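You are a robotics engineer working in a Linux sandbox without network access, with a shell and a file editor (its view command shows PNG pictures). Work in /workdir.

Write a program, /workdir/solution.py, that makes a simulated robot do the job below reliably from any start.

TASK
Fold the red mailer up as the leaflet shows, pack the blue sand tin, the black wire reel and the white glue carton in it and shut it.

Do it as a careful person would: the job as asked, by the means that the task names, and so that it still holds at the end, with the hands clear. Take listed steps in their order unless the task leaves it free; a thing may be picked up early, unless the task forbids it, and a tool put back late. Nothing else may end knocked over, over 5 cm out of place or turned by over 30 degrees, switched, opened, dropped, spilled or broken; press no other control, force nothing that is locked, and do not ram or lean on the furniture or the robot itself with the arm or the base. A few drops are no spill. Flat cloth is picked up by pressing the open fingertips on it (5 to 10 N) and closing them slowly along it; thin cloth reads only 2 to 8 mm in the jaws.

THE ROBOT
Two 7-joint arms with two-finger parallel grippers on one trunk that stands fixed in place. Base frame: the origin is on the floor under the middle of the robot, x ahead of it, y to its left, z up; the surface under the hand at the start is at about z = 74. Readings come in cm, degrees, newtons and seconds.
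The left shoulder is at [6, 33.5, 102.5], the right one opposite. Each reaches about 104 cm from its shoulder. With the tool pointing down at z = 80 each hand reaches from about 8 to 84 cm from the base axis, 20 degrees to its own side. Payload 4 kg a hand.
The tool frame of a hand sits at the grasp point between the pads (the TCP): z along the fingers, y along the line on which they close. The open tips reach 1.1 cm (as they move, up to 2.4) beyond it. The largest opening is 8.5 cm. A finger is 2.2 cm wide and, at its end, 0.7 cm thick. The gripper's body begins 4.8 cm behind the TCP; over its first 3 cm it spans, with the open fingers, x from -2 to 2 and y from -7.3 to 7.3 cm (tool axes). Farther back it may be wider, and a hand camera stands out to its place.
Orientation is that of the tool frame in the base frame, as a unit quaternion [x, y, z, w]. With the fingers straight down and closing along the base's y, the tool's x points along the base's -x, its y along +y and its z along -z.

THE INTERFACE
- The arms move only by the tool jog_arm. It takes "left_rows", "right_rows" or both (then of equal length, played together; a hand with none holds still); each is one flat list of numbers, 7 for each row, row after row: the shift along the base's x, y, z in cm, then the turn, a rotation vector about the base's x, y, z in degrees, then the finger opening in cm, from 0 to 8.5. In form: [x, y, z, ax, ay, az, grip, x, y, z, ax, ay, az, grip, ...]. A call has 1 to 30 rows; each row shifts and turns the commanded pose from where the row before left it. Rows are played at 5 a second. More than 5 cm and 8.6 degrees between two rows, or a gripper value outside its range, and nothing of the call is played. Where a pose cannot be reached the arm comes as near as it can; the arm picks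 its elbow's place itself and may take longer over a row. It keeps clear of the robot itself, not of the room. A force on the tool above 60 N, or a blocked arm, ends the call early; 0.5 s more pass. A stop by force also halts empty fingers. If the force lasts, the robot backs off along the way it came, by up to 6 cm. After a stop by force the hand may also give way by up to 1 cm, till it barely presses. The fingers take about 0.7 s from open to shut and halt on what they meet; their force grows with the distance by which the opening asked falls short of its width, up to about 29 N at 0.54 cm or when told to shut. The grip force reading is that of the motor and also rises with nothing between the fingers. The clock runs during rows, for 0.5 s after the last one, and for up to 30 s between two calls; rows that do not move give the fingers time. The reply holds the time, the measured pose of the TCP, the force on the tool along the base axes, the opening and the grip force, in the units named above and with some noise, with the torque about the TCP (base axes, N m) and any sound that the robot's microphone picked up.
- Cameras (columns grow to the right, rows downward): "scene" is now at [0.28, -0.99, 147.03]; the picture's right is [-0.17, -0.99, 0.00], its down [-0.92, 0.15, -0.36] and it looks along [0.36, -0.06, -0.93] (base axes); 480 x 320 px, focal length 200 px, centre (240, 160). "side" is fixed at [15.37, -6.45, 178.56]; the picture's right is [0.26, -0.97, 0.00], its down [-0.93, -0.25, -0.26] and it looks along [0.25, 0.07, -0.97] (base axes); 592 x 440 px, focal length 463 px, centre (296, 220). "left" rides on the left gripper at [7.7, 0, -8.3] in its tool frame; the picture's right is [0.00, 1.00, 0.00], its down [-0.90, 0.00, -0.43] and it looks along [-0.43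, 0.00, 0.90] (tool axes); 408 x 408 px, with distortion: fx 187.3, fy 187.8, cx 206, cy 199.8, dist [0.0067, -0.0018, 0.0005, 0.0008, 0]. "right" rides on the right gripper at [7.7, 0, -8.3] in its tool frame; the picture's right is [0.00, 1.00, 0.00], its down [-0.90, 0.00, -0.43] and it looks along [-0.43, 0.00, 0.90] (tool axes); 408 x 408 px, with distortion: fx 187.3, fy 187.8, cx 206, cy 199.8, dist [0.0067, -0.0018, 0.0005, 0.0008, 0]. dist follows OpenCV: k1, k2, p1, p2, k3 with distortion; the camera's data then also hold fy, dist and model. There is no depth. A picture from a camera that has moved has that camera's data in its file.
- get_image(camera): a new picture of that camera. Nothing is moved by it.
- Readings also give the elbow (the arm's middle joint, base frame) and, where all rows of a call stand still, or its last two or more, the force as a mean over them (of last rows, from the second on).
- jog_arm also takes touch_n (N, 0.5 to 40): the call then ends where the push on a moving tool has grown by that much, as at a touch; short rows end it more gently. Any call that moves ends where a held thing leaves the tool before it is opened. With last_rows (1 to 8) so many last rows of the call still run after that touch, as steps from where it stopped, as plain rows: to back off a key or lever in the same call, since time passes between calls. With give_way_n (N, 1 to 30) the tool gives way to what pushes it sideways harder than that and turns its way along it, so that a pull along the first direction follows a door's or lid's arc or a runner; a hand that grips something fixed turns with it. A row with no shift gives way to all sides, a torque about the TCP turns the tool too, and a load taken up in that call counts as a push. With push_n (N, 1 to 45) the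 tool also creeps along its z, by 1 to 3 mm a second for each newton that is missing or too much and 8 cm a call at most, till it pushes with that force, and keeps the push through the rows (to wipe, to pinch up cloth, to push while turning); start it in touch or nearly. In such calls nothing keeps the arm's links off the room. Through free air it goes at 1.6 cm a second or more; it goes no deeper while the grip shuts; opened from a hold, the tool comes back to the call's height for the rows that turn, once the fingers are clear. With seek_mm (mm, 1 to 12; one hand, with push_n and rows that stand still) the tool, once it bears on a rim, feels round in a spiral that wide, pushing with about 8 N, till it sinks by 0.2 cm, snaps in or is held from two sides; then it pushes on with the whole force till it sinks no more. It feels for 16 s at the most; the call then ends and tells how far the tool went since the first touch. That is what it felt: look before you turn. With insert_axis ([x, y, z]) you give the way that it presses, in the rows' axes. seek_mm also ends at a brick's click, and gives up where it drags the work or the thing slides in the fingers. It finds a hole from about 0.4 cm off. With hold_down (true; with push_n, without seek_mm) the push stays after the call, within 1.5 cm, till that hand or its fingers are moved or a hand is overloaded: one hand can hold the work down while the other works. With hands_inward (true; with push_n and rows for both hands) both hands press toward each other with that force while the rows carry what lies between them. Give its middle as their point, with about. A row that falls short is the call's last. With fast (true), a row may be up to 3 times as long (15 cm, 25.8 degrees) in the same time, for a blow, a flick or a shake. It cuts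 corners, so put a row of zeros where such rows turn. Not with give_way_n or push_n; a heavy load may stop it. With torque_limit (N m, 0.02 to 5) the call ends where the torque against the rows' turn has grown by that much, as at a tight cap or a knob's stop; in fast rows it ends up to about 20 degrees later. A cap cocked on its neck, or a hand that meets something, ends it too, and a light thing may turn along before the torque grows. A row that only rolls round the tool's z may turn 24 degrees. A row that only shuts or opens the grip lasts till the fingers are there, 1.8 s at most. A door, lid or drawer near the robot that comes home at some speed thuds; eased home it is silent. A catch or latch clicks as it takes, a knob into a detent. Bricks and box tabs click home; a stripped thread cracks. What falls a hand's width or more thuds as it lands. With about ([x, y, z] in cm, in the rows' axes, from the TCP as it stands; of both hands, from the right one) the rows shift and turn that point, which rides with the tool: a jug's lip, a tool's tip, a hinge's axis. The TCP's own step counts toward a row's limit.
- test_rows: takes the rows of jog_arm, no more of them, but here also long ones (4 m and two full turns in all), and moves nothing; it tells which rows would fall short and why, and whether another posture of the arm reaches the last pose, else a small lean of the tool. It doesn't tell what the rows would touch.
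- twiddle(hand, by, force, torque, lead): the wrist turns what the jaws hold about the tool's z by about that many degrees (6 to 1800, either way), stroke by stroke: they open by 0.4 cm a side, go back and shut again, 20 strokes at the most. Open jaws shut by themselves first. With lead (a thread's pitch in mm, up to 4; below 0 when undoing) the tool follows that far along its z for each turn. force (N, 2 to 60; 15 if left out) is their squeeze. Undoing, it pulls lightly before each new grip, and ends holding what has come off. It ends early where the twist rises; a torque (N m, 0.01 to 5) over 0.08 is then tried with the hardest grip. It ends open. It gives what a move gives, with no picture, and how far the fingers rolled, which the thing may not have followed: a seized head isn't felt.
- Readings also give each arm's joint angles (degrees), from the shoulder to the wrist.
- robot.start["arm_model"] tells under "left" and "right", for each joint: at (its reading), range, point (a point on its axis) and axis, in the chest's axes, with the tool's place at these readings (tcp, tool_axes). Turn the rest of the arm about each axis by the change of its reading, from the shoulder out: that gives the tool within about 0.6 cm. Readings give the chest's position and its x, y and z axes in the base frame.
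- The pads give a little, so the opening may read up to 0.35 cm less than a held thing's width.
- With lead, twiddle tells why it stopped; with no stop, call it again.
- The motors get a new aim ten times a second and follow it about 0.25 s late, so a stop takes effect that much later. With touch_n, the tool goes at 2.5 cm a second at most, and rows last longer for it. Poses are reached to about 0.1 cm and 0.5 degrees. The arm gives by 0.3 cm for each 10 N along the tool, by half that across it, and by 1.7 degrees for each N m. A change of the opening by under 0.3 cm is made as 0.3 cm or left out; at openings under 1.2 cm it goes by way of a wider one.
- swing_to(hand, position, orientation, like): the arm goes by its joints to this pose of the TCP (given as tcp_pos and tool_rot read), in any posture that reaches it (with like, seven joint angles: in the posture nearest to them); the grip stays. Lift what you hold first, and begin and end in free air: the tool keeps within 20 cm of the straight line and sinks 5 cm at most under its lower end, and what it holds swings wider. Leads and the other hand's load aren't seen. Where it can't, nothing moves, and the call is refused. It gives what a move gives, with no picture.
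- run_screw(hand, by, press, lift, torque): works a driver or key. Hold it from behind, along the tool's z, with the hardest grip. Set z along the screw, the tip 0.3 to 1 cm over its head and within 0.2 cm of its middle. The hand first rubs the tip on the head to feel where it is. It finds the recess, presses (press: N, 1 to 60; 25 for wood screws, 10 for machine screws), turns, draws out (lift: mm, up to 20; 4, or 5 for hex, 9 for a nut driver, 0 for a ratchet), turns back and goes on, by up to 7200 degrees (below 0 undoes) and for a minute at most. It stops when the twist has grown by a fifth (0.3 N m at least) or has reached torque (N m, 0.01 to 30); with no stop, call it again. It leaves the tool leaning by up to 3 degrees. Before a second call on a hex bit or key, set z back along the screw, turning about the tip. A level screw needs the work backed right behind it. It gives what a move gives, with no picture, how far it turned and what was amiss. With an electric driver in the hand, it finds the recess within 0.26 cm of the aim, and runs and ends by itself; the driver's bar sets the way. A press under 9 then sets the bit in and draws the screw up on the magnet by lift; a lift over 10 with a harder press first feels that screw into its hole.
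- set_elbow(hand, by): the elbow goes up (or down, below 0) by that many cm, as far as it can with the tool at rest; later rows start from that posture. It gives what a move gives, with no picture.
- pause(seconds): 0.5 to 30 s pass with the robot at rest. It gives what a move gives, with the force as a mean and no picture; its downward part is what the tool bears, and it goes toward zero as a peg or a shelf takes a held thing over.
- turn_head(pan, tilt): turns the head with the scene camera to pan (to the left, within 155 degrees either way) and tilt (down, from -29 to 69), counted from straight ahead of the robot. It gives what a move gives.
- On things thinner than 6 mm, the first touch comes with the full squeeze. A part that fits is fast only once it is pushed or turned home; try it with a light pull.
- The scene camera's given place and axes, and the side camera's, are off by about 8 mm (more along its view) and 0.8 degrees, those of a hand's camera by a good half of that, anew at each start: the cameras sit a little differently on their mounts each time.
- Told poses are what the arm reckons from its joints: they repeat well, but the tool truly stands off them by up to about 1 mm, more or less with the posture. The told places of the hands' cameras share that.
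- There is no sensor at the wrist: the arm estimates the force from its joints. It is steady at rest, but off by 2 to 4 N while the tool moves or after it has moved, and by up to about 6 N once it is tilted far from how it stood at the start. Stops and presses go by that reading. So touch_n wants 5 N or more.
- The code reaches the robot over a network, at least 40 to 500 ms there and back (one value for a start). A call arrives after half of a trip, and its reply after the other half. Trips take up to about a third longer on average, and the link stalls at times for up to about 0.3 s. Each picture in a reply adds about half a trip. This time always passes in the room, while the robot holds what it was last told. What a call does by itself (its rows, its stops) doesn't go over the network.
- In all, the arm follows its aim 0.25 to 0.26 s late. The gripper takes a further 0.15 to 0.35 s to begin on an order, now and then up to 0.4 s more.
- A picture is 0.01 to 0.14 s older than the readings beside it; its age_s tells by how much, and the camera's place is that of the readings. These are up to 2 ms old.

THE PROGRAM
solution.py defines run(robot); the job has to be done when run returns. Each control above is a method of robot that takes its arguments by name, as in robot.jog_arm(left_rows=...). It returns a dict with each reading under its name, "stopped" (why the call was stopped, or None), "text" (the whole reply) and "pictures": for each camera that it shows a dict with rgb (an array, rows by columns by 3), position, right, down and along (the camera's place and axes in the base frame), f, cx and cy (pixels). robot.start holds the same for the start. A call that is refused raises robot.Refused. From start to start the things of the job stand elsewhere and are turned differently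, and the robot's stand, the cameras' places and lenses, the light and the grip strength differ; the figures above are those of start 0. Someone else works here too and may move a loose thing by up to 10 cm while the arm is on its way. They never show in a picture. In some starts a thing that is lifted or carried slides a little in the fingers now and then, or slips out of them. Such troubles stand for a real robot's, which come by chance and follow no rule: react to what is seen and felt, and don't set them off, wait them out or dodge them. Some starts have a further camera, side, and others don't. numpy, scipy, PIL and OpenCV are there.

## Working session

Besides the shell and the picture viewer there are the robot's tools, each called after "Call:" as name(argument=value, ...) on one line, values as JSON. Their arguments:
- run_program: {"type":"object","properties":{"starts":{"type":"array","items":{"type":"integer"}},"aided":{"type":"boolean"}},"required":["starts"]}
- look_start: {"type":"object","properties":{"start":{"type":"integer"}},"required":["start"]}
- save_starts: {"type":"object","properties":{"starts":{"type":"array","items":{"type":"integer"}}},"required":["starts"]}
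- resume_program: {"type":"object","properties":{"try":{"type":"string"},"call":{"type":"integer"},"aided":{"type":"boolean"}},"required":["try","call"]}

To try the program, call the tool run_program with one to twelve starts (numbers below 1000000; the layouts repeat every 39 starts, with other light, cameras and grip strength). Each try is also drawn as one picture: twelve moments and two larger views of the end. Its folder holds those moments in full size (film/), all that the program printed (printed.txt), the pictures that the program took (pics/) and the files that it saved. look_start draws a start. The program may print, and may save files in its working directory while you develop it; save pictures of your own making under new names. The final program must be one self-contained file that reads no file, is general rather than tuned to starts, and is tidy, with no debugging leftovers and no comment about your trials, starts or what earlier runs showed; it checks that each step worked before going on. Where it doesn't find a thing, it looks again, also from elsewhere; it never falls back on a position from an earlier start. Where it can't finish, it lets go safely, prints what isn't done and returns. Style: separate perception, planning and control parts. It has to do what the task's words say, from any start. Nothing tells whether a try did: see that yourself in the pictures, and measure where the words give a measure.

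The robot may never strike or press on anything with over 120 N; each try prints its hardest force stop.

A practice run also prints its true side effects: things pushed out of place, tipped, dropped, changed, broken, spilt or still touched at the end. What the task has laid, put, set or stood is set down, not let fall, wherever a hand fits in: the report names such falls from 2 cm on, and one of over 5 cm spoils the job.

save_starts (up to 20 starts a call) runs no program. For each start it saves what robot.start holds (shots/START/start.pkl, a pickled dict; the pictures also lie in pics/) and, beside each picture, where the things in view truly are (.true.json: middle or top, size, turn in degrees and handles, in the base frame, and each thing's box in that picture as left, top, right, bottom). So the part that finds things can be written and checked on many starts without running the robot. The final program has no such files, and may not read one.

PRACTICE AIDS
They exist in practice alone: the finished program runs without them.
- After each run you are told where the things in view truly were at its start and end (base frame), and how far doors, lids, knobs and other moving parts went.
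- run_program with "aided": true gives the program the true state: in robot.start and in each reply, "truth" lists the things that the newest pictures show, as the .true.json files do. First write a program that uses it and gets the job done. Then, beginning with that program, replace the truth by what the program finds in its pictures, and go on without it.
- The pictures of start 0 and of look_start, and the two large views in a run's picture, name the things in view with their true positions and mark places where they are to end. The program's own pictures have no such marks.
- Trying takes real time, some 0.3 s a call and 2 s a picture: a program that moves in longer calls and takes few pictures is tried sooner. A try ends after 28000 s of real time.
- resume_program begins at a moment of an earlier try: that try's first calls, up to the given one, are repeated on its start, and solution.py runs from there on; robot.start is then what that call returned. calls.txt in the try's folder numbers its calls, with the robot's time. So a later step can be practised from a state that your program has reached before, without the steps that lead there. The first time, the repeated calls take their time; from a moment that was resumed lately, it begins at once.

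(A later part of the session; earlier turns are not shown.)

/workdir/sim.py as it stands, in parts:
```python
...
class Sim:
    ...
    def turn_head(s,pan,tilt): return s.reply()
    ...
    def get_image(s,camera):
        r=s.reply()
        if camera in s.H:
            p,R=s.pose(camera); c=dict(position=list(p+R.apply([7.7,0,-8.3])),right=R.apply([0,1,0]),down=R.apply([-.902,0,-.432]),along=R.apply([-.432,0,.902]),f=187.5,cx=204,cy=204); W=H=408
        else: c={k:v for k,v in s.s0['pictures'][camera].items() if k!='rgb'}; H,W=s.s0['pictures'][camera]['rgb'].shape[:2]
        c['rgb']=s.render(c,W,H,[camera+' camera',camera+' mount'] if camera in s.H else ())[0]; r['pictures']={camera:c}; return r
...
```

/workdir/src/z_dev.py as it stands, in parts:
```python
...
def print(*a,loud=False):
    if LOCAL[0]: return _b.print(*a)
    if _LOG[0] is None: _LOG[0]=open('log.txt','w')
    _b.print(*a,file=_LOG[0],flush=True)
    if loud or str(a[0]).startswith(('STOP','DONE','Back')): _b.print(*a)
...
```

```bash
cd /workdir; for k in 67 39; do echo == $k; sed -n '/\[1\]/,$p' runs/027_start$k/log.txt | grep -v '^Back' | head -22 | cut -c1-150; grep cal runs/027_start$k/log.txt; done
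```

```text
== 67
[1] fold the front wall up t=31
    0 t=36 L(-13.3,-2.6,0.7)F(-1,-1,0) R(1.2,-2.1,1.4)F(-1,0,1) box(0.1,0.0,1.1)
    1 t=38 L(-13.1,-2.5,0.1)F(0,0,1) R(1.1,-2.1,0.5)F(-1,-7,24)
    2 t=40 L(-12.0,-2.5,0.0)F(-18,-1,7) R(1.2,-2.0,0.6)F(6,1,21) box(0.5,0.1,1.1)
    3 t=44 L(-9.4,-2.5,4.3)F(1,0,0) box(0.8,0.2,0.1)
    4 t=45 L(-12.0,5.0,14.0)F(0,-1,-1) R(0.5,-2.2,10.5)F(0,1,0) box(0.5,0.1,0.1)
    0 t=47 L(-4.5,16.7,28.6)F(0,0,-2) R(4.6,-16.7,28.7)F(1,3,2)
 see2 t=47 (62.1,15.1,-16) q=0.95 err(-0.09,-0.02,-0.5) fw=-1/0
    0 t=51 L(-13.3,-2.6,0.7)F(0,-2,0) R(1.1,-2.0,1.4)F(2,1,1) box(0.1,0.0,0.5)
    1 t=53 L(-13.1,-2.6,0.1)F(0,0,0) R(0.9,-2.0,0.6)F(0,-7,26)
    2 t=55 L(-12.0,-2.5,0.0)F(-22,1,8) R(1.2,-1.9,0.6)F(8,-3,23) box(0.5,0.1,0.5)
    3 t=59 L(-9.4,-2.6,4.3)F(0,-1,0) box(0.8,0.2,0.5)
    4 t=60 L(-12.0,4.9,14.0)F(0,-1,-1) R(0.4,-2.1,10.5)F(-1,1,0) box(0.5,0.1,0.5)
    0 t=62 L(-4.6,16.5,28.6)F(0,0,-1) R(4.4,-16.5,28.6)F(0,1,0)
 see2 t=62 (62.5,15.1,-16) q=0.94 err(-0.13,-0.02,-0.8) fw=-1/0
    0 t=66 L(-13.3,-2.5,0.7)F(-1,0,1) R(1.2,-2.1,1.3)F(1,1,2) box(0.1,0.0,0.8)
    1 t=68 L(-13.2,-2.6,0.0)F(1,-1,1) R(1.1,-2.0,0.6)F(-2,-7,26)
    2 t=70 L(-12.0,-2.5,0.0)F(-25,0,10) R(1.3,-2.0,0.6)F(9,0,21) box(0.6,0.2,0.8)
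    3 t=74 L(-9.5,-2.6,4.2)F(-1,-2,-1) box(1.1,0.3,-0.2)
    4 t=76 L(-12.0,5.0,14.0)F(-1,-1,0) R(0.6,-2.1,10.4)F(0,1,0) box(0.8,0.1,-0.2)
    0 t=78 L(-4.7,16.6,28.5)F(1,-1,-2) R(4.8,-16.6,28.6)F(0,1,1)
 see2 t=78 (63.2,15.1,-16) q=0.95 err(-0.08,0.06,-0.2) fw=-1/0
 cal q=0.93 [-0.42  0.27 -0.79  0.64  0.   -0.25] [-0.41  0.28 -0.21  0.38  0.14 -0.98] [-0.08  0.01 -1.09]
== 39
[1] fold the front wall up t=31
    0 t=37 R(-13.4,2.5,0.7)F(0,0,1) L(1.0,2.2,1.3)F(-1,-1,0) box(0.1,0.0,0.8)
    1 t=38 R(-13.2,2.5,0.1)F(-1,0,1) L(0.8,2.2,0.6)F(7,1,55)
    2 t=40 R(-12.5,2.6,0.0)F(-23,-2,8) L(0.8,2.2,0.6)F(16,-1,56)
   t=42 STOP stopped in row 5 (left hand): the force on the tool passed its limit a
    3 t=42 R(-12.3,2.6,0.3)F(0,1,1) box(0.3,0.0,0.8)
   t=44 STOP stopped in row 3 (left hand): the force on the tool passed its limit a
    0 t=44 L(0.9,2.2,0.6)F(0,3,8) R(-10.8,2.5,0.5)F(0,1,0) box(0.2,-0.2,0.8)
    0 t=49 L(2.0,6.7,25.1)F(-1,-1,0) R(-13.0,2.4,24.7)F(0,-1,0)
    0 t=52 L(8.7,15.0,28.3)F(-1,0,-1) R(-3.7,-16.9,28.5)F(-1,0,2)
 see2 t=52 (34.2,17.9,21) q=0.97 err(0.02,-0.10,-0.5) fw=-1/0
    0 t=56 R(-13.3,2.5,0.7)F(0,1,1) L(1.0,2.2,1.3)F(-2,1,0) box(0.0,0.1,0.5)
   t=58 STOP stopped in row 5 (left hand): the force on the tool passed its limit a
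    1 t=58 R(-13.1,2.5,0.0)F(0,2,0) L(1.0,2.2,0.6)F(-1,1,3)
    0 t=62 L(8.6,15.1,28.3)F(-1,0,-2) R(-4.0,-16.7,28.5)F(-2,-1,1)
    0 t=62 L(8.7,15.0,28.4)F(-2,2,-1) R(-3.9,-16.9,28.4)F(-1,-2,1)
 see2 t=62 (34.1,17.9,21) q=0.97 err(-0.06,-0.07,-0.5) fw=-1/0
    0 t=67 R(-13.3,2.5,0.8)F(-2,0,1) L(1.0,2.2,1.3)F(-2,-1,0)
    1 t=68 R(-13.1,2.4,0.1)F(-2,0,1) L(0.9,2.4,0.5)F(11,3,58)g0.21
   t=70 STOP stopped in row 6 (left hand): the force on the tool passed its limit a
    2 t=70 R(-12.5,2.4,0.0)F(-1,1,1) L(1.0,2.4,0.6)F(2,3,6)g0.13 box(0.1,-0.1,0.5)
   t=72 STOP stopped in row 3 (left hand): the force on the tool passed its limit a
 cal q=0.94 [ 0.01 -0.13  0.17  0.36  0.55 -0.32] [-0.19  0.07  0.06  0.64  0.06 -0.61] [-0.08 -0.08 -0.77]
```

```bash
cd /workdir; for k in 47 41 65 76 75 55; do echo == $k; grep -v '^  [a-z]' runs/027_start$k/log.txt | awk '/^\[/{s=$0} /^Backing|^STOPPED/{print s; for(i=5;i>0;i--) print a[(NR-i)%8]; print} {a[NR%8]=$0}' | grep -v '^Backing off: stopped' | cut -c1-125; done
```

```text
== 47
[1] fold the front wall up t=26
[1] fold the front wall up t=26
    0 t=31 R(-13.3,2.4,0.8)F(2,0,0) L(1.1,2.1,1.2)F(-1,-1,1) box(0.1,0.0,0.4)
    1 t=32 R(-13.2,2.4,0.4)F(0,-1,0) L(1.0,2.1,0.7)F(6,2,58)
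   t=35 STOP stopped in row 6 (left hand): the force on the tool passed its limit a
    2 t=35 R(-12.3,2.4,0.1)F(2,0,0) L(1.0,2.1,0.7)F(0,0,5)
[2] fold the back wall up t=98
    2 t=195 L(2.0,3.9,2.0)F(3,1,14) bw=160 lid=-11 lbe=-71 rbe=-71
    3 t=201 L(12.9,19.9,14.1)F(-1,-1,1) bw=97 lid=0 lbe=-39 rbe=-39
   t=202 STOP stopped in row 3 (right hand): the held thing left the tool; the comma
   t=204 STOP stopped in row 2 (right hand): the arm was blocked (upper arm on somet
    4 t=204 L(2.7,23.6,19.7)F(-2,0,1) R(-2.6,-13.6,11.7)F(0,-1,-2)g3.47
== 41
[6] roll a side wall with the right hand t=377
 see1 t=386 (56.6,11.8,179) q=0.86 err(0.15,0.12,0.2) 
   elbow right t=387 [ 28 -36 138] [ -6  33 -28  76 -21  65  -9]
   elbow right t=391 [ 28 -38 138] [-12  33 -25  96 -38  54   2]
   t=393 STOP stopped in row 3 (right hand): the arm was blocked (upper arm on somet
    0 t=393 R(10.1,18.6,15.5)F(1,0,0)
[8] pack the black wire reel t=525
    0 t=538 R(-8.1,23.4,6.0)F(0,0,-1)
    1 t=540 R(-8.2,23.4,2.5)F(1,-1,0)
    2 t=543 R(-8.0,23.5,2.0)F(0,-1,0)
    3 t=545 R(-8.0,23.5,9.1)F(1,-1,-2)
    0 t=548 R(2.5,2.8,9.3)F(0,0,-2)
Backing off: the black wire reel is not in the hand
== 65
[2] fold the back wall up t=82
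   t=194 STOP stopped in row 3 (right hand): the held thing left the tool; the comma
    4 t=196 L(2.1,24.0,20.0)F(2,2,-1) R(-2.7,-13.3,12.8)F(1,-2,0)g3.48 lid=0
   elbow right t=199 [ 29 -40 137] [ -14   36  -60  130 -164   -9   39]
   t=201 STOP stopped in row 3 (right hand): the arm was blocked (upper arm on somet
    0 t=201 L(2.1,22.8,21.3)F(2,1,0) R(-1.4,-13.9,15.1)F(1,-1,0)
STOPPED stopped in row 3 (right hand): the arm was blocked (upper arm on something outside); the commanded pose is now the me
== 76
[2] fold the back wall up t=87
    3 t=154 L(2.1,23.9,19.9)F(1,0,0) R(-1.8,-6.5,12.5)F(1,1,-2) lid=1
    0 t=158 L(3.0,17.1,28.5)F(-1,0,0) R(4.9,-17.0,28.0)F(1,2,-2)
 see2 t=158 (34.8,12.1,1) q=0.83 err(0.01,0.00,0.3) b=-0/-0 bw=50/50
   t=164 STOP stopped in row 6 (right hand): the arm was blocked (upper arm on somet
    0 t=164 L(16.0,20.6,6.3)F(2,2,1) R(-2.6,-13.4,2.2)F(1,1,-1) box(0.0,0.0,-0.3)
== 75
[1] fold the front wall up t=27
    0 t=32 L(-13.3,-2.6,0.8)F(-1,0,0) R(1.2,-2.1,1.2)F(1,-3,-3) box(-0.1,0.0,-0.5)
    1 t=34 L(-13.1,-2.6,0.1)F(0,1,0) R(1.0,-2.1,0.5)F(0,-7,40)
    2 t=36 L(-12.6,-2.7,0.0)F(-23,1,2) R(1.0,-2.1,0.5)F(8,-5,38)
   t=37 STOP stopped in row 2 (right hand): the force on the tool passed its limit 
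    3 t=37 L(-12.6,-2.6,0.0)F(1,-1,0) box(0.4,0.0,-0.5)
== 55
[2] fold the back wall up t=72
    1 t=98 R(-5.5,-2.9,3.5)F(2,0,-1)
    2 t=100 R(-5.6,-2.9,2.5)F(1,-2,4)g0.28 L(9.7,8.6,6.4)F(1,0,1)
    3 t=101 L(9.7,4.5,0.4)F(-2,3,24)
   t=103 STOP stopped in row 6 (right hand): the held thing left the tool; the comma
    4 t=103 R(-1.1,-3.0,10.8)F(0,0,-2) fw=94
Backing off: the fingers lost their hold
```

```bash
cd /workdir; grep -n "" runs/027_start76/calls.txt | awk '$2>160 && $2<168'; echo; awk '$2>389 && $2<396' runs/027_start41/calls.txt; echo;  awk '$2>196 && $2<208' runs/027_start65/calls.txt; cat x1.py | head -20; cat > solution.py <<'E'
import numpy as np
def run(robot):
    s=robot.start
    print(s['stopped'] and s['stopped'][:60],np.round(s['right_elbow'],1),np.round(s['right_joint angles']),np.round(s['right_tcp_pos']))
    robot.turn_head(pan=-60,tilt=25); robot.get_image(camera='scene')
E
```

```text
82:82 162.3 s jog_arm
83:83 164.2 s jog_arm

166 389.5 s jog_arm
167 390.7 s set_elbow
168 393.1 s jog_arm
169 394.3 s set_elbow
170 395.6 s jog_arm

77 196.3 s jog_arm
78 199.4 s set_elbow
79 201.0 s jog_arm
80 203.8 s jog_arm
81 205.6 s set_elbow
82 207.1 s jog_arm

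def setup(robot,mailer,room):
    _note(robot.start); job=Job(robot); JOB.append(job); job.mailer.update(mailer); job.room=Room(*room); return job
def run(robot):
    job=setup(robot,{'x':34.5,'y':18.4,'heading':-0.4},(20,66,-6,72)); A=job.arms; m=job.mailer
    at,aid=Frame(m,'left'),Frame(m,'right')
    A.aims={'left':behind_lid(at,155,4.3,4,15,0),'right':aid((-2.5,14.6,-1.4),90,(0,35),3.6,lead=-Z)}
    A.view('side'); A.view('scene')
    def show(tag):
        print(tag,*[f"{_ab(n)}={TRUTH[n]['now']:.0f}{'' if n in SEEN else '?'}" for n in FOLDS if n in TRUTH and abs(TRUTH[n]['now'])>0.5],np.round(A.readings['left_contact_force']),np.round(A.readings['right_contact_force']),np.round(A.readings['left_joint angles']),loud=True)
    show('start')
    try:
        for a,d in((158,0),(161,.2),(163,.5),(165,.8),(165,1.1),(165,1.4),(165,1.6)):
            A.play([Move(behind_lid(at,a,4.2,4,15,0,d),step=0.6,wait=0.4)]); show(f'{a} {d}')
            if d in(.8,1.4): A.view('right'); A.view('left')
    except Trouble as e: print('STOP',e); show('end')
```

Call:
resume_program(try="027_start76", call=83)

```text
start 76: the program ran to its end; ended at 166 s after 2 calls; force stops 0; side effects: none; picture: runs/028_start76/film.png
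truly, at the start (base frame, cm): red mailer middle [34.4, 10.9, 74.1], turned -61.0 degrees; blue sand tin middle [28.0, -19.0, 76.5], turned -93.0 degrees; red mailer inside top [34.8, 11.1, 74.3], turned -61.0 degrees; black wire reel middle [35.6, -19.3, 76.3], turned -93.0 degrees; white glue carton middle [42.7, -19.6, 76.3], turned -93.0 degrees; red mailer right lid wing middle [54.3, 9.9, 74.1], turned to 0.0 degrees (shut 90.0, open 0.0); red mailer lid middle [49.3, 19.0, 74.1], turned to -0.0 degrees (shut 90.0, open 0.0); mailer leaflet middle [75.0, 14.5, 87.3], turned -90.0 degrees; red mailer tuck flap middle [56.3, 22.8, 74.1], turned to -0.0 degrees (shut 90.0, open 0.0); red mailer right back ear middle [47.3, 4.8, 74.1], turned to 0.0 degrees (shut 90.0, open 0.0); red mailer back wall middle [41.9, 15.0, 74.1], turned to -0.0 degrees (shut 90.0, open 0.0); red mailer left lid wing middle [44.4, 28.1, 74.1], turned to 0.0 degrees (shut 90.0, open 0.0); refill goods board middle [35.2, -19.3, 74.5], turned -93.0 degrees; red mailer right outer wall middle [40.3, 0.1, 74.1], turned to -0.0 degrees (shut 90.0, open 0.0); red mailer right wall top middle [41.8, -2.7, 74.1], turned to 0.0 degrees (shut 90.0, open 0.0); red mailer left back ear middle [36.3, 25.0, 74.1], turned to 0.0 degrees (shut 90.0, open 0.0)
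truly, at the end (base frame, cm): red mailer middle [34.8, 12.1, 74.1], turned -89.0 degrees; blue sand tin middle [28.0, -19.0, 76.5], turned -93.0 degrees; red mailer inside top [35.2, 12.1, 74.3], turned -89.0 degrees; black wire reel middle [35.6, -19.3, 76.3], turned -93.0 degrees; white glue carton middle [42.7, -19.6, 76.3], turned -93.0 degrees; red mailer right wall top middle [35.0, -3.4, 74.2], turned to -0.1 degrees (shut 90.0, open 0.0); red mailer right outer wall middle [34.9, -0.2, 74.2], turned to 0.2 degrees (shut 90.0, open 0.0); red mailer right inner wall middle [35.0, -6.6, 74.2], turned to -0.1 degrees (shut 90.0, open 0.0); red mailer right front ear middle [27.1, 1.2, 76.6], turned to -44.1 degrees (shut 90.0, open 0.0); red mailer right back ear middle [42.3, 0.7, 76.3], turned to 0.8 degrees (shut 90.0, open 0.0); red mailer left lid wing middle [47.5, 22.5, 83.0], turned to 3.7 degrees (shut 90.0, open 0.0); red mailer left back ear middle [42.0, 23.6, 76.3], turned to 0.5 degrees (shut 90.0, open 0.0); red mailer front wall middle [28.7, 12.0, 77.0], turned to 81.7 degrees (shut 90.0, open 0.0); red mailer right lid wing middle [47.9, 1.9, 82.8], turned to -1.3 degrees (shut 90.0, open 0.0); refill goods board middle [35.2, -19.3, 74.5], turned -93.0 degrees; red mailer left inner wall middle [34.5, 30.7, 74.2], turned to -0.1 degrees (shut 90.0, open 0.0)
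truly, parts that move: red mailer right lid wing turns from 90 (shut) to 0 (open) degrees: 0 at the start, -5.7 to 0.2 on the way, -1.3 at the end; red mailer lid turns from 90 (shut) to 0 (open) degrees: -0 at the start, -0.3 to 6.8 on the way, 0.9 at the end; red mailer tuck flap turns from 90 (shut) to 0 (open) degrees: -0 at the start, -0 to 0.3 on the way, 0.3 at the end; red mailer right back ear turns from 90 (shut) to 0 (open) degrees: 0 at the start, 0 to 0.9 on the way, 0.8 at the end; red mailer back wall turns from 90 (shut) to 0 (open) degrees: -0 at the start, -0.1 to 101 on the way, 49.5 at the end; red mailer left lid wing turns from 90 (shut) to 0 (open) degrees: 0 at the start, 0 to 15.4 on the way, 3.7 at the end; red mailer right outer wall turns from 90 (shut) to 0 (open) degrees: -0 at the start, -0 to 0.9 on the way, 0.2 at the end; red mailer right wall top turns from 90 (shut) to 0 (open) degrees: 0 at the start, -0.1 to 0 on the way, -0.1 at the end
stopped in row 6 (right hand): the arm was blocked (upper ar [ 41.2 -43.4 123.1] [-15.  61. -61. 134. -61. -20. -45.] [33. -3. 78.]
```

```bash
cd /workdir; export OMP_NUM_THREADS=1; S=2 python kin.py 37 v v v | grep -E 'raise|fold_back|2:park|elbow right 2' | tail -22 | sed 's/  */ /g' | cut -c1-130; grep -n elbow runs/027_start76/log.txt | head -5; sed -n '/see2 t=158/,/see2 t=2[0-9][0-9]/p' runs/027_start76/log.txt | cut -c1-140 | head -20
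```

```text
2:park0 [-41 15 -22 102 -25 83 28] [-10 21 -31 96 -28 66 -5] ['l', 'r']
2:park0 [-42 15 -23 102 -25 83 28] [-10 21 -32 96 -28 66 -5] ['l', 'r']
2:raise_bac0 [-50 66 -34 97 -29 46 139] [ 1 64 -57 130 -46 -31 -70] ['l', 'r']
2:raise_bac1 [-62 47 -42 129 -39 38 138] ['l']
2:raise_bac2 [-53 59 -32 99 -30 54 129] ['l']
2:raise_bac3 [-53 22 -24 110 -23 69 102] [ 23 24 -20 126 -69 14 -66] ['l', 'r']
2:park0 [-37 14 -17 102 -26 84 29] [ -4 20 -22 97 -31 68 -1] ['l', 'r']
2:fold_back0 [-46 59 -36 106 -37 41 130] [ 16 47 -11 135 -122 28 9] ['l', 'r']
2:fold_back1 [ 15 31 1 128 -43 23 25] ['l']
2:fold_back2 [ 11 35 -5 131 -48 15 31] ['l']
2:fold_back3 [-50 40 -29 106 -32 55 104] ['l']
2:fold_back4 [-48 19 -20 111 -22 68 79] [ 3 24 -27 131 -63 23 -59] ['l', 'r']
2:park0 [-37 14 -17 102 -26 83 29] [-12 22 -34 96 -27 66 -6] ['l', 'r']
37 (34,11,29) E20 el5 sw2 Lnear1.6@2:fold_back3 Lq2-3.8@1:park0 Rfar1.8@7:release1 Rnear3.7@2:fold_back0 Relby0.1@12:fold_wing0 Rw
52:   elbow left t=134 [ 16  36 143] [-13  14  28 129 -40  60 156]
53:   elbow left t=137 [ 36  47 128] [-23  52  16 100 -62  78 163]
55:   elbow left t=139 [ 40  47 124] [-22  59  12 101 -67  72 168]
56:   elbow left t=145 [ 31  42 135] [-19  39  14 124 -65  70 161]
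65:   elbow right t=169 [ 35 -31 133] [   4   44  -29  134   53  -15 -165]
 see2 t=158 (34.8,12.1,1) q=0.83 err(0.01,0.00,0.3) b=-0/-0 bw=50/50
   t=164 STOP stopped in row 6 (right hand): the arm was blocked (upper arm on somet
    0 t=164 L(16.0,20.6,6.3)F(2,2,1) R(-2.6,-13.4,2.2)F(1,1,-1) box(0.0,0.0,-0.3)
Backing off: stopped in row 6 (right hand): the arm was blocked (upper arm on something outside); the commanded pose is now the measured one
   elbow right t=169 [ 35 -31 133] [   4   44  -29  134   53  -15 -165]
   elbow right t=172 [ 34 -37 133] [  -7   43  -44  134   51   -4 -164]
   elbow right t=178 [ 25 -32 140] [  5  27 -26 132 -69  22 -50]
    0 t=181 L(3.1,17.1,28.7)F(1,0,0) R(4.8,-17.1,28.1)F(1,1,-1)
    0 t=182 L(3.0,17.2,28.7)F(2,0,0) R(4.8,-17.1,28.2)F(2,0,-2)
 see2 t=182 (34.8,12.1,1) q=0.87 err(0.04,0.03,0.3) fw=84/82 bw=50/50 lbe=1/0 rbe=1/1
    0 t=189 L(16.3,11.3,6.2)F(3,1,1) R(-2.6,-13.7,0.8)F(-3,-4,44)g3.80
    1 t=194 L(2.9,4.1,3.5)F(8,0,10) bw=140 lbe=-4 rbe=-5
    2 t=207 L(2.0,4.1,2.0)F(4,1,16) bw=160 lid=-11 lbe=-71 llw=1 rbe=-71
    3 t=213 L(13.0,20.1,14.0)F(3,0,1) bw=97 lbe=-39 rbe=-39
   t=214 STOP stopped in row 2 (right hand): the held thing left the tool; the comma
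    4 t=216 L(2.0,24.0,20.0)F(2,0,1) R(-2.5,-13.7,12.7)F(2,1,-1) lid=0
    0 t=219 L(2.9,17.1,28.5)F(2,0,0) R(4.8,-17.1,28.2)F(-1,2,0)
 see2 t=219 (34.8,12.0,1) q=0.90 err(0.08,-0.06,0.4) fw=84/82 bw=97/96 lbe=-39/-39 rbe=-40/-39
```

```bash
cd /workdir; sed -n '/\[8\]/,/\[9\]/p' runs/027_start41/log.txt | grep -v '^    [0-9]' | cut -c1-110; echo; sed -n '/t=103 STOP/,/\[3\]/p' runs/027_start55/log.txt | grep -v '^    [0-9]'| cut -c1-120; for k in 47 41 55 65 68 75 76 43; do echo "$k: $(sed -n '/\[1\]/,/\[2\]/p' runs/027_start$k/log.txt | grep -E '^    2 t' | head -3 | grep -oE '[LR]\([-0-9.,]+\)F\([-0-9,]+\)' | head -4| tr '\n' ' ') $(sed -n '/\[1\]/,/\[2\]/p' runs/027_start$k/log.txt | grep see2 | grep -oE 'fw=[-0-9/]+' | tr '\n' ' ')"; done
```

```text
[8] pack the black wire reel t=525
  reel c0.15 [53.5  0.3 74.3] s=0.00 err[-10.37  22.58  -0.72]
  reel c0.2 [ 64.2 -22.2  75. ] s=0.63 err[0.3 0.1 0. ]
  carton c0.2 [ 71.2 -21.6  75. ] s=0.85 err[0.2 0.1 0. ] -1
  reel c0.1 [ 64.2 -22.2  75. ] s=0.79 err[0.3 0.1 0. ]
Backing off: the black wire reel is not in the hand
   elbow right t=552 [ 33 -14 128] [ 36  52  18  40 -18 101 -24]
 see2 t=555 (55.9,1.1,180) q=0.91 err(0.16,0.06,0.5) 
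  reel c0.15 [53.4  0.2 74.3] s=0.00 err[-7.22 22.74 -0.72]
  reel c0.2 [ 60.8 -22.4  75. ] s=0.66 err[0.2 0.1 0. ]
  carton c0.2 [ 71.2 -21.6  75. ] s=0.85 err[0.2 0.1 0. ] -1
  reel c0.1 [ 60.9 -22.4  75. ] s=0.78 err[0.3 0.1 0. ]
 see2 t=587 (55.8,1.1,180) q=0.90 err(0.14,0.06,0.5) 
  reel c0.15 [53.4 -1.7 74.3] s=0.66 err[ 0.06 -0.01 -0.02]
[9] pack the white glue carton t=587

   t=103 STOP stopped in row 6 (right hand): the held thing left the tool; the comma
Backing off: the fingers lost their hold
 see2 t=112 (40.5,12.1,0) q=0.96 err(0.08,0.06,0.3) b=-0/-0 fw=96/94 bw=1/-0
 see2 t=139 (40.4,12.0,-0) q=0.90 err(0.13,0.07,-0.0) b=0/0 fw=86/83 bw=32/30
   elbow left t=148 [ 25  47 137] [-35  34  -7 109 -42  58 146]
 see2 t=165 (40.5,12.0,0) q=0.87 err(0.18,0.03,0.3) b=0/0 bw=50/48
   t=198 STOP stopped in row 3 (right hand): the held thing left the tool; the comma
 see2 t=202 (40.4,12.1,0) q=0.92 err(0.13,0.07,0.2) fw=84/82 bw=100/98 lbe=-43/-43 rbe=-43/-43
[3] fold the ears in with the right hand t=202
47: R(-12.3,2.4,0.1)F(2,0,0) L(1.0,2.1,0.7)F(0,0,5) R(-12.4,2.4,0.0)F(-29,-3,2) L(1.0,2.3,0.6)F(12,2,56)  fw=5/0 fw=19/13 fw=100/96 
41: R(-12.5,2.7,0.0)F(-20,-5,6) L(1.0,2.1,0.6)F(5,3,26) R(-3.2,-5.0,3.0)F(-14,-4,10)  fw=26/23 fw=98/96 
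55: L(-12.6,-2.5,0.0)F(-24,0,3) R(1.0,-2.2,0.5)F(9,-4,32) L(-3.3,5.0,2.9)F(-8,3,15)  fw=23/23 fw=99/96 
65: R(-12.5,2.4,0.0)F(-18,-4,4) L(1.0,2.1,0.5)F(17,-1,52) R(-3.3,-5.1,2.9)F(-11,-5,11)  fw=19/23 fw=99/97 
68: R(-12.6,2.4,0.0)F(-19,1,2) L(1.1,2.0,0.6)F(11,-1,47) R(-3.3,-5.0,3.0)F(-6,-2,12)  fw=22/23 fw=99/96 
75: L(-12.6,-2.7,0.0)F(-23,1,2) R(1.0,-2.1,0.5)F(8,-5,38) L(-12.6,-2.5,0.0)F(-27,2,4) R(1.0,-2.3,0.5)F(12,-5,35)  fw=-1/1 fw=22/23 fw=99/97 
76: L(-12.2,-2.4,0.0)F(-25,2,2) R(1.3,-2.2,0.5)F(10,-1,31) L(-12.1,-2.5,0.1)F(-26,0,5) R(1.3,-2.2,0.5)F(10,-1,30)  fw=10/10 fw=27/25 fw=99/96 
43: R(-12.5,2.4,0.0)F(-17,0,-1) L(0.9,2.1,0.6)F(9,1,40) R(-3.2,-5.1,3.1)F(-6,-5,11)  fw=27/23 fw=99/96 
```

```bash
cd /workdir; ls; wc -l src/*.py; cat build.sh
```

```text
arm.py
boards.json
boards.py
build.sh
dev.py
e1.py
e2.py
edges.json
ev.py
evi.py
fitik.py
goods.py
kin.py
lay.py
loc.py
mk.sh
mont.py
p1.py
p2.py
p2_worked.py
pics
rect.py
runs
shots
show.py
sim.py
solution.py
src
start0
survey.py
t1.py
t2.py
t3.py
t4.py
table.py
v
v1.py
walls.json
x1.py
  119 src/a_head.py
  316 src/b_see.py
  518 src/c_plan.py
  224 src/d_control.py
  218 src/e_job.py
  114 src/z_dev.py
 1509 total
#!/bin/sh
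# build.sh          -> final program;  build.sh dev [extra.py] -> with hooks
cd /workdir
if [ "$1" = dev ]; then cat src/a_head.py src/b_see.py src/c_plan.py src/d_control.py src/e_job.py src/z_dev.py $2 > solution.py
else cat src/a_head.py src/b_see.py src/c_plan.py src/d_control.py src/e_job.py > solution.py; fi
```

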